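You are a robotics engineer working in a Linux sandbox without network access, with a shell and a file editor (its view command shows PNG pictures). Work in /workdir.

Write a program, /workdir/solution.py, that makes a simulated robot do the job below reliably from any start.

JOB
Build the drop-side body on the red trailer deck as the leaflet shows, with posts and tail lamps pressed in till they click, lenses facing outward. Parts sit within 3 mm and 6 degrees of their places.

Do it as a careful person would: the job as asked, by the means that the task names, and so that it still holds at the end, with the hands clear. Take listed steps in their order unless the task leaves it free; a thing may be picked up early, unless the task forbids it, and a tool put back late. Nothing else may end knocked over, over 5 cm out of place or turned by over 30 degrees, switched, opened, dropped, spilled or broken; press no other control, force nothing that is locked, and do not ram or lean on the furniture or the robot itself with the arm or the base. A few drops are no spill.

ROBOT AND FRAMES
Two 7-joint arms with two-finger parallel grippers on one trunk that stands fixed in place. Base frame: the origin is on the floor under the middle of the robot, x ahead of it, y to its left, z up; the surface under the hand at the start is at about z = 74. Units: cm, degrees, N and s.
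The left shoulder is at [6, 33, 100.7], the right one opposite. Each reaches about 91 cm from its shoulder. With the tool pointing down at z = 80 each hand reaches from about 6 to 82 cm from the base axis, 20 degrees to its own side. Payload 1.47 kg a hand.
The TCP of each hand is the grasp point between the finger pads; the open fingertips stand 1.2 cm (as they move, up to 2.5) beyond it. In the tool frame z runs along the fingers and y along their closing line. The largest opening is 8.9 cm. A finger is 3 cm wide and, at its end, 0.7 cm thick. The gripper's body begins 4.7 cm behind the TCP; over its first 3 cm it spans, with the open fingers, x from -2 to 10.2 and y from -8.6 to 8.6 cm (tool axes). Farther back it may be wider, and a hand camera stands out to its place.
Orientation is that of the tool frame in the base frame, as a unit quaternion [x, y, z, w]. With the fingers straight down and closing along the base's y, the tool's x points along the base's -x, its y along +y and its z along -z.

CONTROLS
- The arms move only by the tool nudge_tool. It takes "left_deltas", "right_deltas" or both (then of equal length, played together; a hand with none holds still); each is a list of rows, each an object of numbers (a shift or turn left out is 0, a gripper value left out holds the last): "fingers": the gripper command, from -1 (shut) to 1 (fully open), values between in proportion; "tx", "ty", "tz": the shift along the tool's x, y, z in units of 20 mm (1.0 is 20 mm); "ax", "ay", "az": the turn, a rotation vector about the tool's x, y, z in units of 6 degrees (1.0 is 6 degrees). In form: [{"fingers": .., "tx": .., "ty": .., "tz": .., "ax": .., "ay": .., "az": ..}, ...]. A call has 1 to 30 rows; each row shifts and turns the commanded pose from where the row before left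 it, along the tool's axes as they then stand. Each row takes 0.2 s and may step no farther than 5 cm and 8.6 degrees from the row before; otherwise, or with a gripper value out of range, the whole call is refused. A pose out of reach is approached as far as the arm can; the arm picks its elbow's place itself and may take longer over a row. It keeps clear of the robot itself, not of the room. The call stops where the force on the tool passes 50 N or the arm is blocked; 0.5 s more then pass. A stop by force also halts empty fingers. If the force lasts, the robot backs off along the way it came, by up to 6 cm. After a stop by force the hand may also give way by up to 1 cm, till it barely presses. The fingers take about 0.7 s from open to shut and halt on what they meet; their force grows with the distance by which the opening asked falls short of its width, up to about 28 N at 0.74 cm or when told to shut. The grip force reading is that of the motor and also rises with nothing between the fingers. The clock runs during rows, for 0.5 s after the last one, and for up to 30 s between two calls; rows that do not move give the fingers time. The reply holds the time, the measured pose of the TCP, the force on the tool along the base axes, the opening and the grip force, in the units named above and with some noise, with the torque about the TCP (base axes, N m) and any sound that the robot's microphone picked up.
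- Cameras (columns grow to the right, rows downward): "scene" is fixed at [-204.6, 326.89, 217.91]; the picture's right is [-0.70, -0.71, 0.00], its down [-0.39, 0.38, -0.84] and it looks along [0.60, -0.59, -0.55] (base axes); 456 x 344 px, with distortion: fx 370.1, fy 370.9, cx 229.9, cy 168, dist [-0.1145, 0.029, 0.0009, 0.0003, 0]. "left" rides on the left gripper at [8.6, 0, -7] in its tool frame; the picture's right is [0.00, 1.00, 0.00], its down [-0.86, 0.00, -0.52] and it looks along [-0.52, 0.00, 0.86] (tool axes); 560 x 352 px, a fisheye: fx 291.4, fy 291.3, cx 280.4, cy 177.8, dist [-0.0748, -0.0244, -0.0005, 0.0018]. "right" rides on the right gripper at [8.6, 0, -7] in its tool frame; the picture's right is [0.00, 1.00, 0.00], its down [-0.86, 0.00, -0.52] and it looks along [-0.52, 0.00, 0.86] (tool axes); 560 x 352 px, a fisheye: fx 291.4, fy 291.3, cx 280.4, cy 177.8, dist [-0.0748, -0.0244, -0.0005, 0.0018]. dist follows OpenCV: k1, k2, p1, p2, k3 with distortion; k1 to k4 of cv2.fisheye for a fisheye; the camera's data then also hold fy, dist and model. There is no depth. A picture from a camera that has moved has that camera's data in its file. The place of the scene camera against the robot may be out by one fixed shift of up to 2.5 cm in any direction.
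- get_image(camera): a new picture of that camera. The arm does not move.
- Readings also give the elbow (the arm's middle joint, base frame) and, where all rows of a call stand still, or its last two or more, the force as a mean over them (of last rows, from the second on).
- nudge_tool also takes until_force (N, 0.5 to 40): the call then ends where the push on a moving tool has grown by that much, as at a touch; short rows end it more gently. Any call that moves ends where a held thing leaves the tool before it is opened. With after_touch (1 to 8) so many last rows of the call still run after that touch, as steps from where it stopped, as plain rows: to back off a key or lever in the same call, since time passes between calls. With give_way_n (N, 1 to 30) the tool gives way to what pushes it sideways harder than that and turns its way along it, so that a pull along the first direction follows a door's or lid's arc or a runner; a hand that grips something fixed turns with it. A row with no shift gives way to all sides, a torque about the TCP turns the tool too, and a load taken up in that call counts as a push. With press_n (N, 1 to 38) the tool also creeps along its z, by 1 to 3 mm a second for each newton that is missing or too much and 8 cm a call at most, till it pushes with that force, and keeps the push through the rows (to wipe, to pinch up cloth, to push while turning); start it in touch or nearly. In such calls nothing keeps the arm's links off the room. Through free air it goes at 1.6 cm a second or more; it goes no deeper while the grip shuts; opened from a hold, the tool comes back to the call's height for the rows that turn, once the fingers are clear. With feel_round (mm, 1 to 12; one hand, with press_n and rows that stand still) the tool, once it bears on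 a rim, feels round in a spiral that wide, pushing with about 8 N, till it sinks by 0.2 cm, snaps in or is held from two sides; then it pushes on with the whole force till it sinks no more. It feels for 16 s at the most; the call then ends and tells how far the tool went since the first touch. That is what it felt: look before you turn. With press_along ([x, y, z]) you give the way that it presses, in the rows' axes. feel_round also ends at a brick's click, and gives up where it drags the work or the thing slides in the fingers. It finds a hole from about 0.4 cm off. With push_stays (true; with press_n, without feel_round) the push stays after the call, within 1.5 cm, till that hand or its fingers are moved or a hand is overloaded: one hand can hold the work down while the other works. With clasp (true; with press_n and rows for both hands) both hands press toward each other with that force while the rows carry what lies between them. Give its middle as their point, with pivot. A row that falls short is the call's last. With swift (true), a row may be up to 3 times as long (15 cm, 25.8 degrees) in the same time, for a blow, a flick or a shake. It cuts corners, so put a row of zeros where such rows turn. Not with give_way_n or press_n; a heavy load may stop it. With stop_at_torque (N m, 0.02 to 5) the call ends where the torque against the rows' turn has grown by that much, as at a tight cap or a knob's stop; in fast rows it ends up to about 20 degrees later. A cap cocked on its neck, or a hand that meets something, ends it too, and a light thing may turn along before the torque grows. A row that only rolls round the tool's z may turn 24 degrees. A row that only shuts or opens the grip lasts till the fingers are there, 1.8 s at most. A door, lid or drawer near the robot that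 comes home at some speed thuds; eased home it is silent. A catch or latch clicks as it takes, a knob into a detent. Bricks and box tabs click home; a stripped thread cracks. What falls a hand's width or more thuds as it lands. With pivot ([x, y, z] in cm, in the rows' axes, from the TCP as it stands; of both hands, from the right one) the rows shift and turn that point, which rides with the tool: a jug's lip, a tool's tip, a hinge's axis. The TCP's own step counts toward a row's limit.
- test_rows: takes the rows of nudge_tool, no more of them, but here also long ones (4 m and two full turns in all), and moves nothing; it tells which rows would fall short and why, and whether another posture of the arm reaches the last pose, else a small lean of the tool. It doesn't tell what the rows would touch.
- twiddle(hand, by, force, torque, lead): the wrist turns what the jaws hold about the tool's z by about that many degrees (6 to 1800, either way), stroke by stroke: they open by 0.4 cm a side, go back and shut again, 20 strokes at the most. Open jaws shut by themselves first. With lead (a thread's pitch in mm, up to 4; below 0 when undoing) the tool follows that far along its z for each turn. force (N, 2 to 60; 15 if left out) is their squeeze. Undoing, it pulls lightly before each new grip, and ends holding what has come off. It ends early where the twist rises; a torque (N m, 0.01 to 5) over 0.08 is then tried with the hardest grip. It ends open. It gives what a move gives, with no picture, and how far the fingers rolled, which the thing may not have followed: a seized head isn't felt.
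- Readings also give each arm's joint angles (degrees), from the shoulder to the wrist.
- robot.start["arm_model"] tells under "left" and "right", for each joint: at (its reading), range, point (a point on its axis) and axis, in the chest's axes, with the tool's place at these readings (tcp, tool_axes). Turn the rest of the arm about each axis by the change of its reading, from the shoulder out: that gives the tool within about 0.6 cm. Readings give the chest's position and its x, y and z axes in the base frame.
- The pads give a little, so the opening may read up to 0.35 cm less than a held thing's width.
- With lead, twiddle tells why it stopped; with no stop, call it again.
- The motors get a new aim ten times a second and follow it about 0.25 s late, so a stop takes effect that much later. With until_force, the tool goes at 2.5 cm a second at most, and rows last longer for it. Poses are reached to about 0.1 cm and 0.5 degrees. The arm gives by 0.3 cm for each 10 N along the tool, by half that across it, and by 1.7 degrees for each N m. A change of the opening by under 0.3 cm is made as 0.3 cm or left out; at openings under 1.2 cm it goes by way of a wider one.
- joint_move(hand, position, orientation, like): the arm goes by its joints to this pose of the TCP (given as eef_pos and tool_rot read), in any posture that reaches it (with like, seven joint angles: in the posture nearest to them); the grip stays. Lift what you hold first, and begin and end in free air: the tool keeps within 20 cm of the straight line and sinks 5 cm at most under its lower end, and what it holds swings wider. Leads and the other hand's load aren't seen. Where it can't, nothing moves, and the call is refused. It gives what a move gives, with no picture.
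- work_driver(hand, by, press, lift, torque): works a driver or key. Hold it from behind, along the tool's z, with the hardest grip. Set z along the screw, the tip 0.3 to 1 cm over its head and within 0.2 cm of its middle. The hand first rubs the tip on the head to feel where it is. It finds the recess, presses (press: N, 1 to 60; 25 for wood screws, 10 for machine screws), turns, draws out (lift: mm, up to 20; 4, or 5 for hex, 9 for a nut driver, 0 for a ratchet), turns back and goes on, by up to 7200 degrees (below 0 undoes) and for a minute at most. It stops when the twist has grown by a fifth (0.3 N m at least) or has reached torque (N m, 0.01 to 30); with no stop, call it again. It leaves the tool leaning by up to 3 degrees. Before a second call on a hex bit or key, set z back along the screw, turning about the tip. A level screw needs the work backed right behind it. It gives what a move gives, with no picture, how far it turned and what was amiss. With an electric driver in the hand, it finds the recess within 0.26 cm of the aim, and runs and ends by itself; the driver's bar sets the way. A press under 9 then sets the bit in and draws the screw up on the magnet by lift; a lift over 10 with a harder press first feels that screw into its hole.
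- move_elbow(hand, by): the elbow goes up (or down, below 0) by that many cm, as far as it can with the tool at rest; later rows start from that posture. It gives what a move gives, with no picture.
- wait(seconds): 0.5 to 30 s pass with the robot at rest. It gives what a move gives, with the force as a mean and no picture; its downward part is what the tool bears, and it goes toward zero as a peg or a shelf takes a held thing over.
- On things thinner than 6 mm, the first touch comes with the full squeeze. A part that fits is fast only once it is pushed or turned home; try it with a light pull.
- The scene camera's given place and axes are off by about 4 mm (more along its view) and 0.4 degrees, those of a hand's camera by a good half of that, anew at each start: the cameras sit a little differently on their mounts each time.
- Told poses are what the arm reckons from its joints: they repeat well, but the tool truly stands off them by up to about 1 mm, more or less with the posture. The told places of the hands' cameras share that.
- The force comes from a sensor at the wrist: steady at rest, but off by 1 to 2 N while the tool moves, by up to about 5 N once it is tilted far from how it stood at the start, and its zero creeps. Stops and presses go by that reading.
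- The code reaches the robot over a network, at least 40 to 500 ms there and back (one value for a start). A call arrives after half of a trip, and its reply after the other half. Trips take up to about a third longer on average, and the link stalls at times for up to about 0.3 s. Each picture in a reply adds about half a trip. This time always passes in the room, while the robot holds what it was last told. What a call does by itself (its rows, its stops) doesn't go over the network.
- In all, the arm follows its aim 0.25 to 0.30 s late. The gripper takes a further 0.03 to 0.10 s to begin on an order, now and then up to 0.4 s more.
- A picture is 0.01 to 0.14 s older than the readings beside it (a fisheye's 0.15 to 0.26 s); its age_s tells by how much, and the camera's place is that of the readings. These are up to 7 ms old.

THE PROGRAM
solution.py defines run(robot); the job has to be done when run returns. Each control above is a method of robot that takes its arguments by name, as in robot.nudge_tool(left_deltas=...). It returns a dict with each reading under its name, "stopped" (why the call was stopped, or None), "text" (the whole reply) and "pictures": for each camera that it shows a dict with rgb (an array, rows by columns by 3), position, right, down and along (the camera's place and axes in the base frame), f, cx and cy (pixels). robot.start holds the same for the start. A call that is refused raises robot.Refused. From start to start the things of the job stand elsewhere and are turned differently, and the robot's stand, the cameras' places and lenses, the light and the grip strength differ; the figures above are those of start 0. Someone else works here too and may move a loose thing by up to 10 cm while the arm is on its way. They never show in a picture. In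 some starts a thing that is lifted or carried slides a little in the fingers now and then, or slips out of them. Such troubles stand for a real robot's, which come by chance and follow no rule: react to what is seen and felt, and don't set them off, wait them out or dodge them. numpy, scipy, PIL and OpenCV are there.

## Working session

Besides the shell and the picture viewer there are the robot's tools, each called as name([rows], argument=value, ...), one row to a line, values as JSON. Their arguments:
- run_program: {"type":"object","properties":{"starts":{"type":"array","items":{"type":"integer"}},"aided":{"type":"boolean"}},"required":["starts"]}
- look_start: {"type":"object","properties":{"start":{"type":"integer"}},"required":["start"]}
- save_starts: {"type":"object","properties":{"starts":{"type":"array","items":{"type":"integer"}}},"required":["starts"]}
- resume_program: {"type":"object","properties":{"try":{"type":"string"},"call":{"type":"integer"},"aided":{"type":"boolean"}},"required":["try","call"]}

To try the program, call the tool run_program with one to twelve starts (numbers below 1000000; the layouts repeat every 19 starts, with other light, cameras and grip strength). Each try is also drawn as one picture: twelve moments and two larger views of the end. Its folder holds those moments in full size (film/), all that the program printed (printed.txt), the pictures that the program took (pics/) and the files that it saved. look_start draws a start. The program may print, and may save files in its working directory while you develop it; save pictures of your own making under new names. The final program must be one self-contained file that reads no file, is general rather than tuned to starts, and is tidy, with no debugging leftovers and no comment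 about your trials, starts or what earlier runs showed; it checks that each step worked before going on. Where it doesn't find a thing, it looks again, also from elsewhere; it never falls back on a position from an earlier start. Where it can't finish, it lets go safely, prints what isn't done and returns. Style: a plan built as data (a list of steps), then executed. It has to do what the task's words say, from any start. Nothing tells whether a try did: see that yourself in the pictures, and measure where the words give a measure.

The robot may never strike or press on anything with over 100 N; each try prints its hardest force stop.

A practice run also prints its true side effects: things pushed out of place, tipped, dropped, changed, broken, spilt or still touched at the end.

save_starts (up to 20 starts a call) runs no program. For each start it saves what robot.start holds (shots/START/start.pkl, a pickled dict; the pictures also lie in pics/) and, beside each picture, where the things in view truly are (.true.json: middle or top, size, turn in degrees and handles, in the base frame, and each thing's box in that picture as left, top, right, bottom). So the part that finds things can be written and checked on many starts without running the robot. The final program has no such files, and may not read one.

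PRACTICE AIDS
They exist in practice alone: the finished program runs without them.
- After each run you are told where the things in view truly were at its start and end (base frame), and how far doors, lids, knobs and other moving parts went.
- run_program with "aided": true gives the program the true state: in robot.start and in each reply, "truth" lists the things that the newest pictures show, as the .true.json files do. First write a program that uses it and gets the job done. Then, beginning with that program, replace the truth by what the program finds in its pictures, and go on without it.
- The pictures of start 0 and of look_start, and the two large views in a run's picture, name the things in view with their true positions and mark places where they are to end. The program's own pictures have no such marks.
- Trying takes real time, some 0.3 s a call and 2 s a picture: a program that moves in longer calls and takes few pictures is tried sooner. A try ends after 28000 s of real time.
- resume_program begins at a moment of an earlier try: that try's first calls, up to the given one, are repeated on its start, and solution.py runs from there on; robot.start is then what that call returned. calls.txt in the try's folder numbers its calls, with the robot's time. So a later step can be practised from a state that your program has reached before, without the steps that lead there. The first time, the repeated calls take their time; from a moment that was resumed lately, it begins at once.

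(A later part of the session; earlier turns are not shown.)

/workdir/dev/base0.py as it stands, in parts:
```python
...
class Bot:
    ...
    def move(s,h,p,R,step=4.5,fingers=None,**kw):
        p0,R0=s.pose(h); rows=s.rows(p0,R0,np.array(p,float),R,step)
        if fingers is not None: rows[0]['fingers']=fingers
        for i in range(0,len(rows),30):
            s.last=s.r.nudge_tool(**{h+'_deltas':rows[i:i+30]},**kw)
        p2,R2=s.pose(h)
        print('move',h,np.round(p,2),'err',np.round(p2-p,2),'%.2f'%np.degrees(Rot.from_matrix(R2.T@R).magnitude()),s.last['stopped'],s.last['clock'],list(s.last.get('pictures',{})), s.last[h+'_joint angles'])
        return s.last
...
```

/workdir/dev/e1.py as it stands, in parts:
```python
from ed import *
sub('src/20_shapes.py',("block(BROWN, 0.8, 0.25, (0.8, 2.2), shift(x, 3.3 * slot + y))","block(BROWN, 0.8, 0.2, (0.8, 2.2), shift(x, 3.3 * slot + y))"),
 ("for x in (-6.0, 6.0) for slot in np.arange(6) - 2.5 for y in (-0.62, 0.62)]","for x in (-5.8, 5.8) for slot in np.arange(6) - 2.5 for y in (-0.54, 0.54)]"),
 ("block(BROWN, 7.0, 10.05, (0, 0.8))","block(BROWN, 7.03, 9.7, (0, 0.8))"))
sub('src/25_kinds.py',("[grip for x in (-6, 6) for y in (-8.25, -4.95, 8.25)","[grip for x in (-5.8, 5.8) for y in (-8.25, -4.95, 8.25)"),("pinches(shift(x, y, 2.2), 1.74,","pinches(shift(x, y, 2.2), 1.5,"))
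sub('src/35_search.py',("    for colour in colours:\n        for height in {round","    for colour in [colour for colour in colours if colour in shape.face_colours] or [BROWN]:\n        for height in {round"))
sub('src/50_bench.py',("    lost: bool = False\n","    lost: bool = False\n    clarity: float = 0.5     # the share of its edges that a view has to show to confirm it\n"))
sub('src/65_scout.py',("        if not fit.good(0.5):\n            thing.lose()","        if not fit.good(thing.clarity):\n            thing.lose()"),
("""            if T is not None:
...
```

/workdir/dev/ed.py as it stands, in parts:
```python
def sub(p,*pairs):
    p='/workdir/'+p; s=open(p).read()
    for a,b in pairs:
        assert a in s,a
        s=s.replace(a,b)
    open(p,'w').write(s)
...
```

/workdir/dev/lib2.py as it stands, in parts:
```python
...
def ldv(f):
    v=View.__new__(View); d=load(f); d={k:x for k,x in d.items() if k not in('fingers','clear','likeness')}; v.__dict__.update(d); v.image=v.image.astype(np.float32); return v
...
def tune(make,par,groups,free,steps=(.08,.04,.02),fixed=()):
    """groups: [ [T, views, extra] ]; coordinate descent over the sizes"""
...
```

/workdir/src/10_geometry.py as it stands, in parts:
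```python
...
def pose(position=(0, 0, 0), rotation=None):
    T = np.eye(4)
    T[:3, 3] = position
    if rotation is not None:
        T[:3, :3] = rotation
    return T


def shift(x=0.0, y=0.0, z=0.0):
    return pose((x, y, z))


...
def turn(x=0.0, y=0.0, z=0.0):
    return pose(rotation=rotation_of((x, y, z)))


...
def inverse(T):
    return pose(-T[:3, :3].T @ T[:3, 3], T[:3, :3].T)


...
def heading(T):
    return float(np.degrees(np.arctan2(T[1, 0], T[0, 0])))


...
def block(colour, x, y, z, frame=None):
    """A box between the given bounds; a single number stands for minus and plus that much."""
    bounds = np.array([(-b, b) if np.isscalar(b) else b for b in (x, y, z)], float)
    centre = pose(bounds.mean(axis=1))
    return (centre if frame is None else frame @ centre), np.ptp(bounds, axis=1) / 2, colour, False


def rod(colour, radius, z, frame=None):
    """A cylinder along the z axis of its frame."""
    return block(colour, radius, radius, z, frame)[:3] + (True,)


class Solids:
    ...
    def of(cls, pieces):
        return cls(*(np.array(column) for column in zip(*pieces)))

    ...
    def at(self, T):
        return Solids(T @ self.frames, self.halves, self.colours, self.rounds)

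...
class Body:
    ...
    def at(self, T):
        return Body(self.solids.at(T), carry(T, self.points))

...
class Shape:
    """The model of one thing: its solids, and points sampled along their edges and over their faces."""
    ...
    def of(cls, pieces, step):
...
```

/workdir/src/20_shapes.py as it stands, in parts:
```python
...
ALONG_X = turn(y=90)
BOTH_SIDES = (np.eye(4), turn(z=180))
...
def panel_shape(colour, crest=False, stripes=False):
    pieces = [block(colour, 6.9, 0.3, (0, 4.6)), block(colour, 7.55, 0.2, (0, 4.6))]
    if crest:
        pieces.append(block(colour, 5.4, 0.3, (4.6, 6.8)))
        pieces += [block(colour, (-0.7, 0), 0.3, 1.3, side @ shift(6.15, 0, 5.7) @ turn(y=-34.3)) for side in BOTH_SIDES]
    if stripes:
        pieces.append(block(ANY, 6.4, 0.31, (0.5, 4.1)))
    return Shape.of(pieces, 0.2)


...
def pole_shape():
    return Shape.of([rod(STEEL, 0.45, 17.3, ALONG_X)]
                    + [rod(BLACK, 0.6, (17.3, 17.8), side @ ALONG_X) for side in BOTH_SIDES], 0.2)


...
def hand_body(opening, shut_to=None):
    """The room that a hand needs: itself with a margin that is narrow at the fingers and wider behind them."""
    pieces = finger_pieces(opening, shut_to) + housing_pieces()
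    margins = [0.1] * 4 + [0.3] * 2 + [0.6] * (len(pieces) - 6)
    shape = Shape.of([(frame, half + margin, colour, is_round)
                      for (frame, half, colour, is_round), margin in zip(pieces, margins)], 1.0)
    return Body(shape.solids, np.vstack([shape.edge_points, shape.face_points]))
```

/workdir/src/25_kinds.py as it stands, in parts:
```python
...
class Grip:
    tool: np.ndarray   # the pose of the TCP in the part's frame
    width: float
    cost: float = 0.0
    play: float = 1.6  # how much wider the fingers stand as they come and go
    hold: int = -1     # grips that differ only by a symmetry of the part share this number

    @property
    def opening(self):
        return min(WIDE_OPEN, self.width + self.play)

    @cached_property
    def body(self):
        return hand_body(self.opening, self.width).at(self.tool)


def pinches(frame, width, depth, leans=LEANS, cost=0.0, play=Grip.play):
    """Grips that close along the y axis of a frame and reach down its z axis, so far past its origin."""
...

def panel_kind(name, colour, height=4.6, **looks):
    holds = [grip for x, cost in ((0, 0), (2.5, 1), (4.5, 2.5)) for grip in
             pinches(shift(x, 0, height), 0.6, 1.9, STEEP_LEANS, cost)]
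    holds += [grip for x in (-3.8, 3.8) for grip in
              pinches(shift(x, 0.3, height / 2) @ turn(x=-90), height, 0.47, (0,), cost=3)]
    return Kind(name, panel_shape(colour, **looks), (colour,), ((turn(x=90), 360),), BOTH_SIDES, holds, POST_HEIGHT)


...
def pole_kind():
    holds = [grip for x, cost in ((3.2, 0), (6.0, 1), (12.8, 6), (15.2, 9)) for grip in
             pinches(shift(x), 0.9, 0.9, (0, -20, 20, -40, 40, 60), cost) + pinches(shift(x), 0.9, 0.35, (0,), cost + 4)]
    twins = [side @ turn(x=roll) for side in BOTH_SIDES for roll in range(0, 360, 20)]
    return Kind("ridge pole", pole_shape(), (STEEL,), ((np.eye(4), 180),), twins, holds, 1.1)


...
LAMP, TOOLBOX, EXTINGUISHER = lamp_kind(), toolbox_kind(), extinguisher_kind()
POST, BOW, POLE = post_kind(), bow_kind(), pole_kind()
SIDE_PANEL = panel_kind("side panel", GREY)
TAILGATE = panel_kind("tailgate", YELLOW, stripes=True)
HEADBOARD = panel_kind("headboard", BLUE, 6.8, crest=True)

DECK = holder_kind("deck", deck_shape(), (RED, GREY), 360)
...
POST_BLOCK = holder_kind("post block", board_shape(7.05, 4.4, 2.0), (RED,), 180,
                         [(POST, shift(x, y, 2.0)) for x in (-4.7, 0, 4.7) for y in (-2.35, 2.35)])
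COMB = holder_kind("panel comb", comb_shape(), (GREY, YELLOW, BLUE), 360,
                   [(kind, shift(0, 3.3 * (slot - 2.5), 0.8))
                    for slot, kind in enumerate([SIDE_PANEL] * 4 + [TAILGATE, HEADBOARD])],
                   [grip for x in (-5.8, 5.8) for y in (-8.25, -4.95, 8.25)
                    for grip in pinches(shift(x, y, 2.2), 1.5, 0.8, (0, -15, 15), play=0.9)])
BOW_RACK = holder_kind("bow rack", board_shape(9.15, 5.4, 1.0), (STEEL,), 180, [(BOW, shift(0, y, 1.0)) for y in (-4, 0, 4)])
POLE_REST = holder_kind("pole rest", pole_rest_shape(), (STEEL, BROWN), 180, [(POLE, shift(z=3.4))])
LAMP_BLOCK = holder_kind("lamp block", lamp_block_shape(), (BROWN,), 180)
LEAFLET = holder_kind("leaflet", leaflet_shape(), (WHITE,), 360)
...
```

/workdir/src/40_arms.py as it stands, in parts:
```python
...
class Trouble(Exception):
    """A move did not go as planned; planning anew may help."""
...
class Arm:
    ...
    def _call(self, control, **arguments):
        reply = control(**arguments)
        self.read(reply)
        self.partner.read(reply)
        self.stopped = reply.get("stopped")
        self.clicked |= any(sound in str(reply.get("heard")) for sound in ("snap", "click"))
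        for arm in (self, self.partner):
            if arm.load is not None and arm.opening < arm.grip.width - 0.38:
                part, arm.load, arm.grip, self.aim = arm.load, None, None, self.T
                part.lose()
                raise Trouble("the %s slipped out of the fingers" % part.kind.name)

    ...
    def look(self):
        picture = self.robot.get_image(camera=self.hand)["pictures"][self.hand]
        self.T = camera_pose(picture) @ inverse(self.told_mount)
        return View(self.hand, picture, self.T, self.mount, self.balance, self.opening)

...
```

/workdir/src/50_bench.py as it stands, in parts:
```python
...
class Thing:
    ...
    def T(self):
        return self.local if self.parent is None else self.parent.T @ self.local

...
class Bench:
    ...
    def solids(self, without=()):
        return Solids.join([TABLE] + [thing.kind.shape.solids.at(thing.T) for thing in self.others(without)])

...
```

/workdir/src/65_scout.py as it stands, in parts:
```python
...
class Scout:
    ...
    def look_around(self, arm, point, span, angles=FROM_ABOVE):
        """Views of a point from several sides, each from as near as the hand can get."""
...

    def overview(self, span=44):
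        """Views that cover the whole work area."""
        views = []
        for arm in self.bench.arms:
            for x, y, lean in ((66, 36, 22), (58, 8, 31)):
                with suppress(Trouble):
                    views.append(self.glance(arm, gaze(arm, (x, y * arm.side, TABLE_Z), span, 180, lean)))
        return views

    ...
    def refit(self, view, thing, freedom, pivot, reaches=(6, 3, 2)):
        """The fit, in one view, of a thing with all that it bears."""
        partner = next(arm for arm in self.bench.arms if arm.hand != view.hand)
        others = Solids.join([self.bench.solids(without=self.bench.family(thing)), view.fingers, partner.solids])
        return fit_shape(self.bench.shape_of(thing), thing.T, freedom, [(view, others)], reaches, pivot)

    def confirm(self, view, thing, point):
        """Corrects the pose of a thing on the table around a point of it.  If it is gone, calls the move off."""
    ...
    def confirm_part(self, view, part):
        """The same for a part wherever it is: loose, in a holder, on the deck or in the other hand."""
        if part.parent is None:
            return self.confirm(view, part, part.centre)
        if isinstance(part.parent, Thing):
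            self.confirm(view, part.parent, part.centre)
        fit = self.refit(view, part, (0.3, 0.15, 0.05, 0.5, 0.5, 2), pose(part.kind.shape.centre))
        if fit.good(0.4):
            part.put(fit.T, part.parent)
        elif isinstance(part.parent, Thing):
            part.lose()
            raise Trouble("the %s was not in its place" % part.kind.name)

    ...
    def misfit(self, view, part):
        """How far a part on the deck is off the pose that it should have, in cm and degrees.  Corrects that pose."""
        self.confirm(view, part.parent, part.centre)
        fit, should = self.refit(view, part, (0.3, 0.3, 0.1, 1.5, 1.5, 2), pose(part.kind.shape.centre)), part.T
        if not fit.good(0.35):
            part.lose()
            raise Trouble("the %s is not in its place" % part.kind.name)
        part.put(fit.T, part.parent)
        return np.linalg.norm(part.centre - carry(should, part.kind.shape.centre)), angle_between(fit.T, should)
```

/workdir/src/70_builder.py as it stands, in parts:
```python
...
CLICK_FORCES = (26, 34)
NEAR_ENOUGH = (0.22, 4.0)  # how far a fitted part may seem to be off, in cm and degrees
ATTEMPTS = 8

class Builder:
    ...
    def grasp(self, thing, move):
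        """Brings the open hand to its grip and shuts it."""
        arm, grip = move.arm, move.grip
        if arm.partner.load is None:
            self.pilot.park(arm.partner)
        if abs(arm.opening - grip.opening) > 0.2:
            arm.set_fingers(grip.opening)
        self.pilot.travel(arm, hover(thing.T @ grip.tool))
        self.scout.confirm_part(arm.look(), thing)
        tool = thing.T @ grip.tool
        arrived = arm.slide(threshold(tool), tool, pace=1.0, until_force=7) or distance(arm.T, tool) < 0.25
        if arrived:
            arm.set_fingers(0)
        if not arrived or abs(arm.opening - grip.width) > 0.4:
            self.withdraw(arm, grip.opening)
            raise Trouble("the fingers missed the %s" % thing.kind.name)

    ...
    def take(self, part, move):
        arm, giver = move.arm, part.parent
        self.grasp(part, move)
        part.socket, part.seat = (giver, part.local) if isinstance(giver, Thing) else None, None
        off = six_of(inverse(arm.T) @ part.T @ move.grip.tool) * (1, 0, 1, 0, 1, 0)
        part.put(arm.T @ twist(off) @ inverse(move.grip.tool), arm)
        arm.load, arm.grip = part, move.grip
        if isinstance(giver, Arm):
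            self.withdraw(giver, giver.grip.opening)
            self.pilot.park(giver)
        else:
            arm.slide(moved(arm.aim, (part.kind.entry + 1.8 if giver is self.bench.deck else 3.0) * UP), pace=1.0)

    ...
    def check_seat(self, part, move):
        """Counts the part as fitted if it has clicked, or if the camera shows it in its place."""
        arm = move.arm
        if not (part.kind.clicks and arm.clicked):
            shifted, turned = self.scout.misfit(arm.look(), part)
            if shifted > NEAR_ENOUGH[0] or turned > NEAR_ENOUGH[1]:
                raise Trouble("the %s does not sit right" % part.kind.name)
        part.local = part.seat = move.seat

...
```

View /workdir/v/a.png

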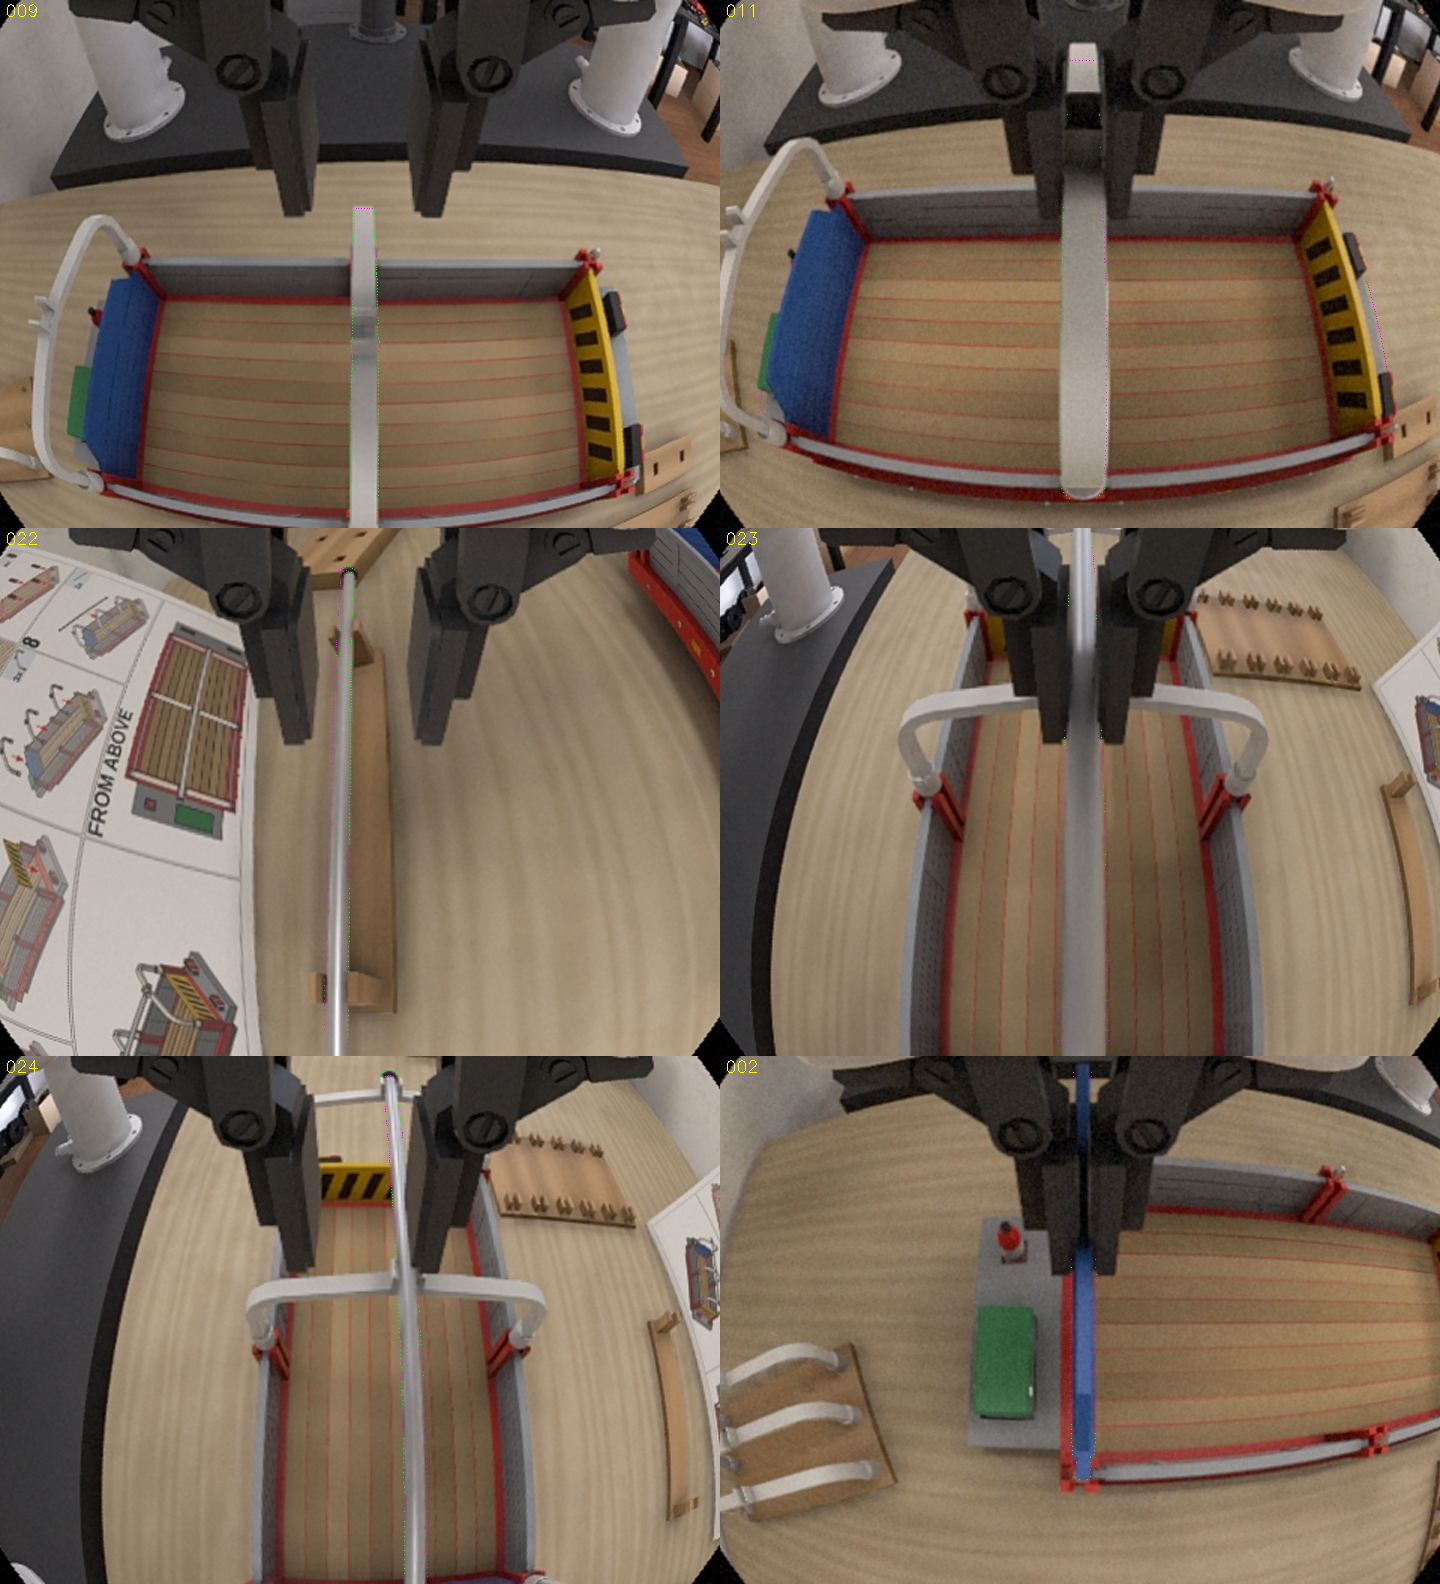

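```bash
cd /workdir/dev; export OMP_NUM_THREADS=1; cat > y19.py <<'E'
from lib2 import *
KINDS={k.name:k for k in (DECK,COMB,POST_BLOCK,BOW_RACK,POLE_REST,LEAFLET,TOOLBOX,LAMP,EXTINGUISHER,LAMP_BLOCK,POST,BOW,POLE,SIDE_PANEL,TAILGATE,HEADBOARD)}
run='/workdir/runs/018_start3'
for i in (2,6,9,11,17): v=ldv(f'{run}/v_{i:03d}.pkl'); print(i,'%.6f'%np.linalg.det(v.things[0][1]))
def grp(name,ids):
    out=[]
    for i in ids:
        v=ldv(f'{run}/v_{i:03d}.pkl'); T=[T for n,T,p in v.things if n==name][0]
        out.append([T,[v],[KINDS[n].shape.solids.at(t) for n,t,p in v.things if n!=name]])
    return out
def mk(r,c,a,b): return Shape.of([rod(STEEL, r, a, ALONG_X)]+[rod(BLACK, c, (a,b), side @ ALONG_X) for side in BOTH_SIDES], 0.2),np.eye(4)
tune(mk,dict(r=.4,c=.55,a=17.3,b=17.8),grp('ridge pole',(22,23,24)),(.3,.2,.03,.01,.5,.5),(.04,.02),fixed=('a','b'))
def mh(t,t2,a,ang):
    pieces = [block(BLUE, 6.9, t2, (0, 4.6)), block(BLUE, 7.55, 0.2, (0, 4.6)),block(BLUE, a, t, (4.6, 6.8))]
    pieces += [block(BLUE, (-0.7, 0), t, 1.3, side @ shift(a+.75, 0, 5.7) @ turn(y=-ang*10)) for side in BOTH_SIDES]
    return Shape.of(pieces,.2),np.eye(4)
tune(mh,dict(t=.22,t2=.3,a=5.4,ang=3.43),grp('headboard',(1,2,3)),(.15,.1,.03,.3,.3,.5),(.04,.02))
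E
python y19.py
```

```text
2 0.999995
6 0.999859
9 0.998728
11 0.988611
17 1.000000
start 0.707
0.707 {'r': 0.4, 'c': 0.55, 'a': 17.3, 'b': 17.8}
0.707 {'r': 0.4, 'c': 0.55, 'a': 17.3, 'b': 17.8}
start 0.726
0.731 {'t': 0.22, 't2': 0.3, 'a': 5.44, 'ang': 3.43}
0.753 {'t': 0.24, 't2': 0.3, 'a': 5.46, 'ang': 3.43}
```

```bash
cd /workdir/dev; cat > e2.py <<'E'
from ed import *
sub('src/10_geometry.py',("    return pose(-T[:3, :3].T @ T[:3, 3], T[:3, :3].T)\n","    return np.linalg.inv(T)\n"))
sub('src/20_shapes.py',("rod(STEEL, 0.45, 17.3, ALONG_X)","rod(STEEL, 0.41, 17.3, ALONG_X)"),("rod(BLACK, 0.6, (17.3, 17.8)","rod(BLACK, 0.56, (17.3, 17.8)"),
("pieces.append(block(colour, 5.4, 0.3, (4.6, 6.8)))","pieces.append(block(colour, 5.45, 0.23, (4.6, 6.8)))"),
("block(colour, (-0.7, 0), 0.3, 1.3, side @ shift(6.15, 0, 5.7)","block(colour, (-0.7, 0), 0.23, 1.3, side @ shift(6.2, 0, 5.7)"))
sub('src/25_kinds.py',("""def panel_kind(name, colour, height=4.6, **looks):""","""def panel_kind(name, colour, height=4.6, thickness=0.6, **looks):"""),
("pinches(shift(x, 0, height), 0.6, 1.9,","pinches(shift(x, 0, height), thickness, 1.9,"),
('BLUE, 6.8, crest=True','BLUE, 6.8, 0.46, crest=True'),
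("pinches(shift(x), 0.9, 0.9, (0, -20, 20, -40, 40, 60), cost) + pinches(shift(x), 0.9, 0.35,","pinches(shift(x), 0.8, 0.9, (0, -20, 20, -40, 40, 60), cost) + pinches(shift(x), 0.8, 0.35,"),
("""    @cached_property
    def body(self):
        return hand_body(self.opening""","""    def closes_at(self, opening):
        \"\"\"Whether shut fingers with this reading can have the part between them.\"\"\"
        return max(self.width - 0.38, 0.2) < opening < self.width + 0.4

    @cached_property
    def body(self):
        return hand_body(self.opening"""))
sub('src/40_arms.py',("arm.opening < arm.grip.width - 0.38:","arm.opening < arm.grip.width and not arm.grip.closes_at(arm.opening):"))
sub('src/70_builder.py',("if not arrived or abs(arm.opening - grip.width) > 0.4:","if not (arrived and grip.closes_at(arm.opening)):"),
("NEAR_ENOUGH = (0.22, 4.0)  # how far a fitted part may seem to be off, in cm and degrees\n",
 "NEAR_ENOUGH = (0.4, 5.0)  # how far a part that its socket holds may seem to be off, in cm and degrees\nPOLE_NEAR_ENOUGH = (0.16, 3.0)  # nothing holds the pole lengthwise\n"),
("""            shifted, turned = self.scout.misfit(arm.look(), part)
            if shifted > NEAR_ENOUGH[0] or turned > NEAR_ENOUGH[1]:
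""","""            view = self.scout.side_view(arm, part) if part.kind is POLE else arm.look()
            if np.greater(self.scout.misfit(view, part), POLE_NEAR_ENOUGH if part.kind is POLE else NEAR_ENOUGH).any():
"""),
("""        arm, giver = move.arm, part.parent
""","""        arm, giver = move.arm, part.parent
        if part.kind is POLE and giver not in (move.arm.partner, self.bench.deck):
            self.scout.misfit(self.scout.side_view(arm, part), part)
"""))
sub('src/65_scout.py',("""    def overview(self, span=44):""","""    def side_view(self, arm, part):
        \"\"\"A view from above across a long part, which shows both of its ends.\"\"\"
        inward = arm.kinematics.shoulder - part.centre
        bearing = (heading(part.T) - np.degrees(np.arctan2(inward[1], inward[0]))) % 180 - 90
        for lean in (31, 10):
            for view in self.look_around(arm, part.centre, 25, [(bearing, lean)]):
                return view
        raise Trouble("there is no view of the %s" % part.kind.name)

    def overview(self, span=44):"""),
("""        fit = self.refit(view, part, (0.3, 0.15, 0.05, 0.5, 0.5, 2), pose(part.kind.shape.centre))
""","""        freedom = (0.02 if part.kind is POLE else 0.3, 0.15, 0.05, 0.5, 0.5, 2)
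        fit = self.refit(view, part, freedom, pose(part.kind.shape.centre))
"""),
("""        \"\"\"How far a part on the deck is off the pose that it should have, in cm and degrees.  Corrects that pose.\"\"\"
        self.confirm(view, part.parent, part.centre)
        fit, should = self.refit(view, part, (0.3, 0.3, 0.1, 1.5, 1.5, 2), pose(part.kind.shape.centre)), part.T
""","""        \"\"\"How far a part is off the pose that it should have, in cm and degrees.  Corrects that pose.\"\"\"
        self.confirm(view, part.parent or part, part.centre)
        should, freedom = part.T, (0.8 if part.kind is POLE else 0.2, 0.3, 0.1, 1.5, 1.5, 2)
        fit = self.refit(view, part, freedom, pose(part.kind.shape.centre), (10, 6, 3, 2) if part.kind is POLE else (6, 3, 2))
"""))
E
python e2.py; cd ..; ./build.sh dev/trace.py
```

```text
2146 solution.py
```

run_program(starts=[0,4,6,8])

```text
start 0: the program ran to its end; ended at 830 s after 413 calls; force stops 0; side effects: none; picture: runs/019_start0/film.png
truly, at the start (base frame, cm): trailer deck middle [62.3, -5.4, 76.3], turned -91.0 degrees; side panel middle [65.9, 35.2, 77.1], turned -117.0 degrees; side panel middle [68.8, 33.7, 77.1], turned -117.0 degrees; side panel middle [71.8, 32.2, 77.1], turned -117.0 degrees; side panel middle [74.7, 30.7, 77.1], turned -117.0 degrees; striped tailgate middle [77.6, 29.1, 77.1], turned -117.0 degrees; headboard middle [80.5, 27.6, 78.2], turned -117.0 degrees; roof bow middle [43.6, -37.4, 79.0], turned -127.0 degrees; roof bow middle [46.9, -39.7, 79.0], turned -127.0 degrees; roof bow middle [50.1, -42.1, 79.0], turned -127.0 degrees; ridge pole middle [75.6, -11.0, 77.4], turned -88.0 degrees; model toolbox middle [48.6, 38.8, 75.5], turned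 -99.0 degrees; model fire extinguisher middle [35.7, 36.0, 76.1], turned -87.0 degrees; body post middle [69.2, -39.7, 78.5], turned -98.0 degrees; body post middle [74.0, -40.4, 78.5], turned -98.0 degrees; body post middle [67.9, -49.2, 78.5], turned -98.0 degrees
truly, at the end (base frame, cm): trailer deck middle [62.3, -5.4, 76.3], turned -91.0 degrees; side panel middle [54.4, 2.3, 80.9], turned 89.0 degrees; side panel middle [54.2, -13.7, 80.9], turned 89.0 degrees; side panel middle [70.3, 2.1, 80.9], turned 89.0 degrees; side panel middle [70.2, -13.9, 80.9], turned 89.0 degrees; striped tailgate middle [62.2, -21.8, 80.9], turned 179.0 degrees; headboard middle [62.4, 10.2, 82.0], turned 179.0 degrees; roof bow middle [62.4, -5.9, 87.8], turned -1.0 degrees; roof bow middle [62.2, -21.9, 87.8], turned 180.0 degrees; roof bow middle [62.5, 10.1, 87.8], turned 179.0 degrees; ridge pole middle [62.4, -5.8, 91.2], turned -90.0 degrees; model toolbox middle [60.1, 14.2, 79.3], turned -91.0 degrees; model fire extinguisher middle [67.1, 14.0, 79.9], turned -118.0 degrees; body post middle [54.2, -21.8, 81.1], turned -91.0 degrees; body post middle [70.5, 10.1, 81.1], turned 0.0 degrees; body post middle [54.3, -5.8, 81.1], turned -91.0 degrees

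start 4: the program ran to its end; ended at 810 s after 403 calls; force stops 0; side effects: none; picture: runs/019_start4/film.png
truly, at the start (base frame, cm): trailer deck middle [62.8, -0.1, 76.3], turned -91.0 degrees; side panel middle [69.2, 38.6, 77.1], turned -117.0 degrees; side panel middle [72.1, 37.0, 77.1], turned -117.0 degrees; side panel middle [75.0, 35.5, 77.1], turned -117.0 degrees; side panel middle [78.0, 34.0, 77.1], turned -117.0 degrees; striped tailgate middle [80.9, 32.5, 77.1], turned -117.0 degrees; headboard middle [83.8, 31.0, 78.2], turned -117.0 degrees; roof bow middle [46.4, -34.2, 79.0], turned -96.0 degrees; roof bow middle [50.4, -34.6, 79.0], turned -96.0 degrees; roof bow middle [54.3, -35.0, 79.0], turned -96.0 degrees; ridge pole middle [77.7, -6.9, 77.4], turned -91.0 degrees; model toolbox middle [47.9, 22.5, 75.5], turned 21.0 degrees; model fire extinguisher middle [67.2, 48.1, 76.1], turned 35.0 degrees; body post middle [70.6, -33.8, 78.5], turned -84.0 degrees; body post middle [75.3, -33.3, 78.5], turned -84.0 degrees; body post middle [71.1, -38.6, 78.5], turned -84.0 degrees
truly, at the end (base frame, cm): trailer deck middle [62.8, -0.1, 76.3], turned -91.0 degrees; side panel middle [54.8, 7.5, 80.9], turned 90.0 degrees; side panel middle [54.6, -8.5, 80.9], turned 89.0 degrees; striped tailgate middle [62.6, -16.6, 80.9], turned 179.0 degrees; headboard middle [62.9, 15.4, 82.0], turned 180.0 degrees; roof bow middle [62.6, -16.5, 87.8], turned 179.0 degrees; ridge pole middle [62.8, -0.5, 91.2], turned -90.0 degrees; model toolbox middle [60.4, 19.4, 79.3], turned -91.0 degrees; body post middle [54.8, -0.5, 81.1], turned -90.0 degrees; body post middle [54.6, -16.5, 81.1], turned -90.0 degrees;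 tail lamp middle [57.1, -20.3, 79.0], turned -91.0 degrees; pin board middle [50.4, -34.6, 74.9], turned -96.0 degrees; tail lamp block middle [54.2, 28.0, 74.8], turned -90.0 degrees; trailer wheel middle [56.5, 56.6, 79.0], turned -90.0 degrees

start 6: the program ran to its end; ended at 1223 s after 573 calls; force stops 1, the hardest at 50 N; side effects: none; picture: runs/019_start6/film.png
truly, at the start (base frame, cm): trailer deck middle [64.7, -1.1, 76.3], turned -96.0 degrees; side panel middle [66.2, 33.0, 77.1], turned -95.0 degrees; side panel middle [69.5, 32.7, 77.1], turned -95.0 degrees; side panel middle [72.8, 32.4, 77.1], turned -95.0 degrees; side panel middle [76.1, 32.1, 77.1], turned -95.0 degrees; striped tailgate middle [79.3, 31.8, 77.1], turned -95.0 degrees; headboard middle [82.6, 31.5, 78.2], turned -95.0 degrees; roof bow middle [51.6, -37.8, 79.0], turned -89.0 degrees; roof bow middle [55.6, -37.7, 79.0], turned -89.0 degrees; roof bow middle [59.6, -37.6, 79.0], turned -89.0 degrees; ridge pole middle [79.1, 2.5, 77.4], turned -90.0 degrees; model toolbox middle [48.5, 30.0, 75.5], turned -148.0 degrees; model fire extinguisher middle [59.0, 41.5, 76.1], turned 138.0 degrees; body post middle [72.5, -35.8, 78.5], turned -80.0 degrees; body post middle [77.3, -35.0, 78.5], turned -80.0 degrees; body post middle [73.4, -40.5, 78.5], turned -80.0 degrees
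truly, at the end (base frame, cm): trailer deck middle [64.6, -1.0, 76.3], turned -95.0 degrees; side panel middle [57.3, 7.1, 80.9], turned 85.0 degrees; side panel middle [55.9, -8.7, 80.9], turned 85.0 degrees; side panel middle [71.9, 5.5, 80.9], turned 85.0 degrees; side panel middle [71.9, -10.1, 80.9], turned 85.0 degrees; striped tailgate middle [63.2, -17.5, 80.9], turned 175.0 degrees; headboard middle [65.9, 14.5, 82.0], turned 175.0 degrees; roof bow middle [63.2, -17.4, 87.8], turned -5.0 degrees; roof bow middle [64.6, -1.5, 87.8], turned 175.0 degrees; ridge pole middle [64.7, -1.4, 91.2], turned 85.0 degrees; body post middle [56.6, -0.8, 81.1], turned 85.0 degrees; body post middle [72.5, -2.2, 81.1], turned -95.0 degrees; body post middle [55.2, -16.7, 81.1], turned 85.0 degrees; body post middle [71.1, -18.1, 81.1], turned -95.0 degrees; body post middle [57.9, 15.1, 81.1], turned -95.0 degrees; tail lamp middle [57.3, -20.8, 79.0], turned -95.0 degrees
Trying again: the tail lamp slipped out of the fingers
Trying again: the fire extinguisher slipped out of the fingers
Trying again: the ridge pole does not sit right
Trying again: the ridge pole does not sit right

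start 8: the program ran to its end; ended at 1950 s after 670 calls; force stops 0; side effects: none; picture: runs/019_start8/film.png
truly, at the start (base frame, cm): trailer deck middle [47.0, -7.8, 76.3], turned 7.0 degrees; side panel middle [60.7, 28.8, 77.1], turned -85.0 degrees; side panel middle [64.0, 29.1, 77.1], turned -85.0 degrees; side panel middle [67.2, 29.4, 77.1], turned -85.0 degrees; side panel middle [70.5, 29.7, 77.1], turned -85.0 degrees; striped tailgate middle [73.8, 30.0, 77.1], turned -85.0 degrees; headboard middle [77.1, 30.3, 78.2], turned -85.0 degrees; roof bow middle [41.4, -36.9, 79.0], turned -114.0 degrees; roof bow middle [45.1, -38.5, 79.0], turned -114.0 degrees; roof bow middle [48.8, -40.1, 79.0], turned -114.0 degrees; ridge pole middle [73.7, -9.2, 77.4], turned -94.0 degrees; model toolbox middle [35.0, 30.2, 75.5], turned -95.0 degrees; model fire extinguisher middle [73.6, 12.0, 76.1], turned 119.0 degrees; body post middle [66.7, -32.9, 78.5], turned -80.0 degrees; body post middle [71.4, -32.1, 78.5], turned -80.0 degrees; body post middle [68.3, -42.4, 78.5], turned -80.0 degrees
truly, at the end (base frame, cm): trailer deck middle [46.9, -7.6, 76.3], turned 6.0 degrees; side panel middle [38.6, -0.4, 80.9], turned 6.0 degrees; side panel middle [39.9, -24.1, 74.7], turned -20.0 degrees; side panel middle [40.7, -20.4, 74.3], turned 4.0 degrees; side panel middle [40.7, -17.3, 80.6], turned 19.0 degrees; striped tailgate middle [73.8, 30.0, 77.1], turned -85.0 degrees; headboard middle [77.1, 30.3, 78.2], turned -85.0 degrees; roof bow middle [41.4, -36.9, 79.0], turned -114.0 degrees; roof bow middle [45.1, -38.5, 79.0], turned -114.0 degrees; roof bow middle [48.8, -40.1, 79.0], turned -114.0 degrees; ridge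 pole middle [73.7, -9.2, 77.4], turned -94.0 degrees; model toolbox middle [27.8, -12.2, 79.3], turned -174.0 degrees; model fire extinguisher middle [27.1, -5.2, 79.9], turned 172.0 degrees; body post middle [30.6, -1.3, 81.1], turned -174.0 degrees; body post middle [46.5, 0.4, 81.1], turned -174.0 degrees; body post middle [32.3, -17.2, 81.1], turned 6.0 degrees
Trying again: there is no clear way for the right hand
Trying again: the post slipped out of the fingers
Trying again: the side panel is not in its place
Trying again: the side panel does not go in
Trying again: the side panel is not in its place
Trying again: the fingers missed the side panel
Trying again: the side panel is not in its place
Trying again: the side panel does not go in
Trying again: the side panel does not go in
Trying again: the side panel is not in its place
Trying again: the side panel does not go in
Trying again: the side panel is not in its place
Stopped: no hand can bring a side panel to its place.
Not done: 3 x side panel.
Not done: 1 x tailgate.
Not done: 1 x headboard.
Not done: 3 x roof bow.
Not done: 1 x ridge pole.
```

```bash
cd /workdir/dev; for s in 0 4 6 8; do tail -1 ../runs/019_start$s/log.txt; done; python lg.py 019_start8 | cut -c1-900 | sed -n '2,200p' | grep -n "" | awk 'NR<=60' | grep -v "TAKE post\|TAKE side" | cut -c1-650 | head -34
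```

```text
END real 719 cpu 53 mem 437
END real 706 cpu 55 mem 438
END real 1091 cpu 78 mem 430
END real 2088 cpu 145 mem 558
1:51 TAKE tail lamp L/0@44,36 <021> lamp(.06 -.01 0 -0.6|.77) w3.39
2:58 OFFER tail lamp L/43@42,0 <022> lamp(.02 0 .03 0.7|.50)
3:62 TAKE tail lamp R/47@42,0 <023> lamp(.12 .09 0 0.0|.60) w3.39
4:70 SEAT tail lamp R/0@67,-10 <024> lamp(-.02 0 .06 0.0|.69) deck(-.05 .19 -.01 0.1|.96) u5:[.04 -.08 1.67] p8:[-.06 -.14 -.64]sank IN [-.06 -.14 .43] u26:[.23 .01 1.55]F[-7, -4, 21]snap fing5.0:[.22 0 1.54]
5:80 TAKE tail lamp L/45@92,34 <025> lamp(-.14 -.03 0 0.6|.94) w3.39
6:88 REST tail lamp L/45@47,-7 <026> lamp(.01 0 .06 0.2|.66) u2.5:[.03 .02 .63]
7:95 TAKE tail lamp R/0@47,-7 <027> lamp(-.11 .15 0 -0.3|.76) w3.39
8:103 OFFER tail lamp R/43@42,-0 <028> lamp(.04 0 -.03 -0.9|.59)
9:107 TAKE tail lamp L/47@42,-0 <029> lamp(.24 .02 -.01 0.1|.55) w3.39
10:114 SEAT tail lamp L/0@66,0 <030> lamp(-.02 0 -.01 0.3|.48) deck(.15 -.36 .02 -0.0|.80) u5:[-.03 .04 1.62] p8:[-.12 .08 -.62]sank IN [-.12 .08 .40] u26:[.20 .06 1.53]F[-9, 6, 21]snap fing5.0:[.20 .06 1.54]
11:124 TAKE fire extinguisher L/15@73,11 <031> exti(-.07 -.01 0 -0.0|.56) w1.31
12:132 SEAT fire extinguisher L/15@27,-5 <032> exti(0 0 0 0.8|.66) deck(.02 .16 -.01 0.0|.82) u5:[-.01 -.01 .75] IN [-.01 -.01 .15] <033> deck(-.10 -.02 -.03 0.0|.83) exti(.04 -.02 0 0.1|.43) | misfit 0.04 0.1
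13:141 TAKE toolbox R/15@35,30 | TROUBLE there is no clear way for the right hand
14:143 TAKE toolbox L/15@35,30 <034> tool(.06 -.01 0 -0.4|.91) w2.91
15:150 SEAT toolbox L/15@27,-12 <035> tool(-.10 0 0 0.9|.68) deck(-.07 -.05 .03 0.1|.85) u5:[.02 -.07 .70] IN [.02 -.07 .10] <036> deck(.02 .07 -.02 -0.0|.82) tool(-.03 -.07 -.01 -0.3|.88) | misfit 0.08 0.4
17:167 SEAT post R/0@30,-1 <038> post(-.02 .01 .07 0.1|.63) deck(.05 -.01 0 -0.1|.85) u5:[.05 .05 .83] IN [.05 .05 .23] u26:[.10 .03 1.85]UF snap
19:182 SEAT post R/0@48,-15 | TROUBLE the post slipped out of the fingers DROP:[0 0 0]stopped (right): the held thing left the tool thud | FIND AGAIN post <040> <041> <042> | search (2,) 0.88 0.55 0.45 [64.52 -23.05 74.79] 77
21:198 OFFER post R/43@42,-1 <044> post(-.04 0 .10 0.2|.87)
23:210 SEAT post L/0@32,-17 <046> post(-.08 .02 0 -0.3|.53) deck(.03 -.05 0 -0.0|.70) u5:[-.04 -.04 1.87] p8:[-.21 .07 -1.05]sank IN [-.21 .07 .22] u26:[.06 0 1.88]UF snap
25:227 SEAT post R/0@48,-15 <048> post(-.13 0 .06 0.6|.69) deck(-.05 .17 .06 0.1|.93) u5:[.06 .01 .83] IN [.06 .01 .23] u26:[.03 0 1.86]UF snap
27:242 SEAT post R/0@46,0 <050> post(-.07 -.01 .04 0.3|.65) deck(.03 .07 .06 -0.1|.93) u5:[.04 0 1.85] p8:[.07 -.24 -1.07]sank IN [.07 -.24 .18] u26:[.25 .12 1.21]F[-5, -5, 22]snap fing3.2:[.25 .12 1.20]
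29:258 SEAT post R/0@64,-13 <052> post(-.01 0 -.01 -0.3|.48) deck(.04 -.03 .01 -0.0|.88) u5:[.07 .03 2.08] p8:[-.14 -.02 -1.17]sank IN [-.14 -.02 .31] u26:[.14 -.18 1.35]F[-9, -5, 21]snap fing3.2:[.15 -.21 1.35]
31:274 SEAT post R/0@62,2 <054> post(-.07 0 .03 -0.5|.63) deck(.01 .02 -.01 0.0|.85) u5:[-.02 -.04 1.90] p8:[-.15 -.11 -1.15]sank IN [-.15 -.11 .15] u26:[.11 -.05 1.71]UF snap
33:292 SEAT side panel L/0@40,-16 <056> pane(.03 0 .13 -1.4|.61) deck(.00 -.21 -.05 -0.0|.81) u5:[.04 -.01 1.13] p8:[.14 .19 -.09]F[-6, -5, 7] NOTIN [.14 .19 .43] slide:[.50 .54 -.52] u7:[.67 .57 -.47] <057> pane(.05 -.01 .07 0.9|.66) deck(.01 .12 -.02 -0.1|.81) slide:[.59 .56 -.49] u5:[.60 .52 6.06] p8:[-.21 .24 -2.78]F[-4, 0, 9] u5:[-.03 -.09 3.29] p8:[-.05 -.25 -.80]sank u5:[.02 -.02 2.47] p8:[.52 .25 -.91]sank u5:[.03 -.06 1.45] p8:[.12 .11 -.98]sank IN [.38 .35 -.12] <058> deck(-.14 -.04 -.02 -0.1|.70) pane(0 .01 0 -0.1|.11) | TROUBLE the side panel is not in its place | FIND AGAIN side panel <059> <060> <061> | search (7,) 0.03 0.01 0.0
35:347 SEAT side panel L/0@40,-16 <069> pane(-.03 0 .01 -0.2|.71) deck(.03 .03 -.01 0.0|.78) u5:[.02 -.01 5.41] p8:[.15 -.10 -.15]F[0, 1, 7] NOTIN [.15 -.10 4.66] slide:[-.31 -.06 -.55] u7:[-.26 -.10 -.47] <070> pane(-.01 0 -.05 0.6|.68) deck(.02 .04 0 -0.1|.80) slide:[-.24 -.04 -.53] u5:[-.12 -.07 5.67] p8:[.06 .30 -.48]F[-8, -6, 8] u5:[.01 -.06 5.22] p8:[-.19 .06 -.03]sank NOTIN [-.13 .36 4.56] <071> pane(-.03 0 -.17 0.8|.65) deck(0 -.03 -.01 0.1|.78) u5:[.02 -.08 5.23] p8:[.13 .16 -.16]F[-4, -1, 8] NOTIN [.13 .16 4.48] slide:[.04 .15 -.70] | TROUBLE the side panel does not go in
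36:369 SEAT side panel L/0@40,-16 slide:[-.02 .20 -.69] <072> pane(-.01 0 -.08 0.1|.66) deck(-.06 -.08 -.01 -0.1|.71) u5:[.01 -.04 5.14] p8:[.01 .33 -.11]F[-2, -2, 8] NOTIN [.01 .33 4.43] slide:[.02 .29 -.65] u7:[.10 .28 -.64] <073> pane(.01 0 -.09 0.5|.68) deck(.06 -.04 -.01 0.1|.76) slide:[.05 .29 -.65] u5:[.04 .19 5.11] p8:[-.08 -.10 -.13]F[6, 4, 7] NOTIN [-.08 -.10 4.39] slide:[-.74 -.31 -.49] u7:[-.89 -.46 -.56] <074> pane(-.01 0 -.15 2.2|.69) deck(-.06 .12 0 0.4|.72) slide:[-.78 -.51 -.14] u5:[-.34 -.43 3.38] p8:[-.51 -.65 -1.20]F[-3, -1, 8] u5:[0 -.07 1.90] p8:[.26 .14 -1.21]sank IN [-.25 -.51 .08] <075> deck(.05 -.02 -.02 -0.4|.55) pa
39:413 OFFER side panel L/44@50,1 <081> pane(.00 0 -.03 -0.8|.36)
41:424 SEAT side panel R/0@40,-16 <083> pane(.03 .01 -.01 -0.3|.17) deck(-.13 .29 .04 -0.1|.85) u5:[.12 .03 5.65] p8:[.56 .12 -1.74]sank u5:[0 .01 3.91] p8:[-.01 .05 -.40]sank u5:[0 0 3.52] p8:[.02 -.03 -.12]F[-13, 2, 12] NOTIN [.57 .14 2.79] slide:[.47 -.31 -.39] u7:[.44 -.19 -.40] <084> pane(-.01 0 0 -0.3|.06) deck(-.10 -.07 -.01 -0.1|.85) slide:[.41 -.30 -.45] u5:[.55 -.25 6.34] p8:[-.11 -.32 -.65]sank u5:[.02 -.01 5.67] p8:[.03 -.20 -.72]sank u5:[.08 .01 4.53] p8:[.65 -.03 -2.39]sank u5:[0 0 2.13] p8:[.46 -1.02 -.30]F[4, 5, 2] NOTIN [1.03 -1.57 1.23] slide:[-.28 -.20 -.33] u7:[-.30 -.21 -.37] <085> pane(.04 -.02 -.04 0.5|.27) deck(.06 .07
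43:473 OFFER side panel L/53@58,1 | REFUSED left it found no way there; nothing moved SWINGFAIL:[-24.19 -26.96 -5.21] <091> pane(-.09 0 .19 -0.7|.75)
45:487 SEAT side panel R/0@38,-0 <093> pane(.06 -.01 .13 1.0|.94) deck(.09 -.16 -.03 0.1|.79) u5:[.12 0 5.80] p8:[.31 .08 -5.04]sank IN [.31 .08 .16] <094> deck(.02 .05 -.01 -0.1|.84) pane(.05 .02 .04 -0.1|.97) | misfit 0.06 0.1
47:505 SEAT side panel L/0@40,-16 <096> pane(-.04 0 -.13 0.6|.72) deck(.03 -.06 .03 0.1|.72) u5:[.04 -.07 5.21] p8:[.30 .14 -.68]F[14, -3, 5] u5:[.04 .01 4.51] p8:[.22 -.22 -.61]sank u5:[-.01 -.01 3.93] p8:[-.05 .16 -.20]F[5, -6, 5] NOTIN [.47 .08 3.11] slide:[-.39 .23 -.63] u7:[-.38 .22 -.72] <097> pane(.06 -.02 -.03 1.7|.44) deck(-.08 -.11 .01 -0.2|.75) slide:[-.36 .24 -.67] u5:[-.40 .18 5.25] p8:[-.13 .22 -2.45]sank u5:[.02 -.02 2.79] p8:[.38 -.08 -.09]F[-2, 1, 7] NOTIN [.25 .14 2.10] slide:[-.04 .06 -.56] u7:[.07 .08 -.51] <098> pane(.01 -.02 -.02 0.3|.24) deck(.16 .16 0 0.4|.74) slide:[-.08 .06 -.57] u5:[-.08 .02 4.03] p8:[.17 -.06 -1.26
48:533 SEAT side panel L/0@40,-16 u7:[-.30 .15 -.65] <099> pane(.07 -.02 -.01 0.8|.32) deck(-.06 -.10 .01 -0.2|.76) slide:[-.30 .13 -.67] u5:[-.28 .18 4.23] p8:[-.04 .15 -1.09]sank u5:[0 -.03 3.13] p8:[.05 .12 -.36]F[-8, -6, 8] u5:[-.02 -.02 2.78] p8:[-.29 .67 -.01]F[-2, -12, 6] NOTIN [-.28 .94 2.16] slide:[.19 .72 -.75] u7:[.20 .65 -.71] <100> pane(.06 -.01 -.02 0.6|.31) deck(-.02 .14 -.01 -0.2|.77) slide:[.20 .75 -.74] u5:[-.02 .66 4.00] p8:[-.14 .69 -1.30]sank u5:[0 -.01 2.70] p8:[-.65 .78 -.13]F[1, -3, 7] NOTIN [-.79 1.47 1.97] slide:[-.19 .28 -.64] u7:[-.15 .22 -.66] <101> pane(.05 -.01 .02 1.6|.30) deck(-.02 -.14 .03 0.1|.75) slide:[-.1
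49:559 SEAT side panel L/0@40,-16 u7:[-.43 -.22 -.50] <102> pane(.06 -.01 -.02 0.4|.35) deck(-.03 .08 -.01 -0.1|.72) slide:[-.44 -.14 -.44] u5:[-.39 -.25 3.42] p8:[-.23 -.34 -.71]sank u5:[-.01 -.02 2.72] p8:[-.67 -.81 -.43]F[-1, -2, 6] u5:[.03 .14 2.30] p8:[.72 .47 -.36]F[-1, -1, 7] u5:[-.07 0 1.89] p8:[-.18 -.07 -.08]F[-2, 0, 8] NOTIN [-.36 -.75 1.21] slide:[-.03 .23 -.59] u7:[-.01 .16 -.51] <103> pane(.16 -.02 -.02 2.5|.33) deck(-.03 -.08 -.02 -0.3|.75) slide:[0 .23 -.55] u5:[.06 .16 3.47] p8:[.17 .10 -.99]sank u5:[.09 -.04 2.46] p8:[-.77 -.55 -.37]F[3, -6, 6] u5:[0 -.02 2.13] p8:[.80 .45 -.23]F[-2, 2, 9] NOTIN [.20 0 1.27] slide:[-.06 -.02
51:610 SEAT side panel L/0@40,-16 <110> pane(.06 -.01 .11 -0.2|.74) deck(.00 .01 .02 0.0|.72) u5:[.08 -.04 5.63] p8:[.44 .02 -.62]sank u5:[.02 -.03 4.98] p8:[.06 -.01 -.73]F[6, -6, 5] u5:[.01 0 4.25] p8:[.01 .09 -.11]F[-1, -9, 5] NOTIN [.51 .10 3.54] slide:[.25 .67 -.66] u7:[.23 .60 -.65] <111> pane(.03 -.02 .02 1.9|.42) deck(.11 -.08 0 -0.1|.76) slide:[.19 .58 -.63] u5:[.16 .57 5.23] p8:[.11 .74 -.55]sank u5:[.18 -.01 4.40] p8:[.24 -.09 -1.08]sank u5:[.02 -.01 3.31] p8:[.39 .30 -.42]F[-2, -3, 6] u5:[.02 .05 2.89] p8:[.80 .28 -.19]F[-3, -2, 8] NOTIN [1.54 1.23 2.10] slide:[.16 .27 -.55] u7:[.18 .19 -.54] <112> pane(.06 -.01 -.03 1.2|.36) deck
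```

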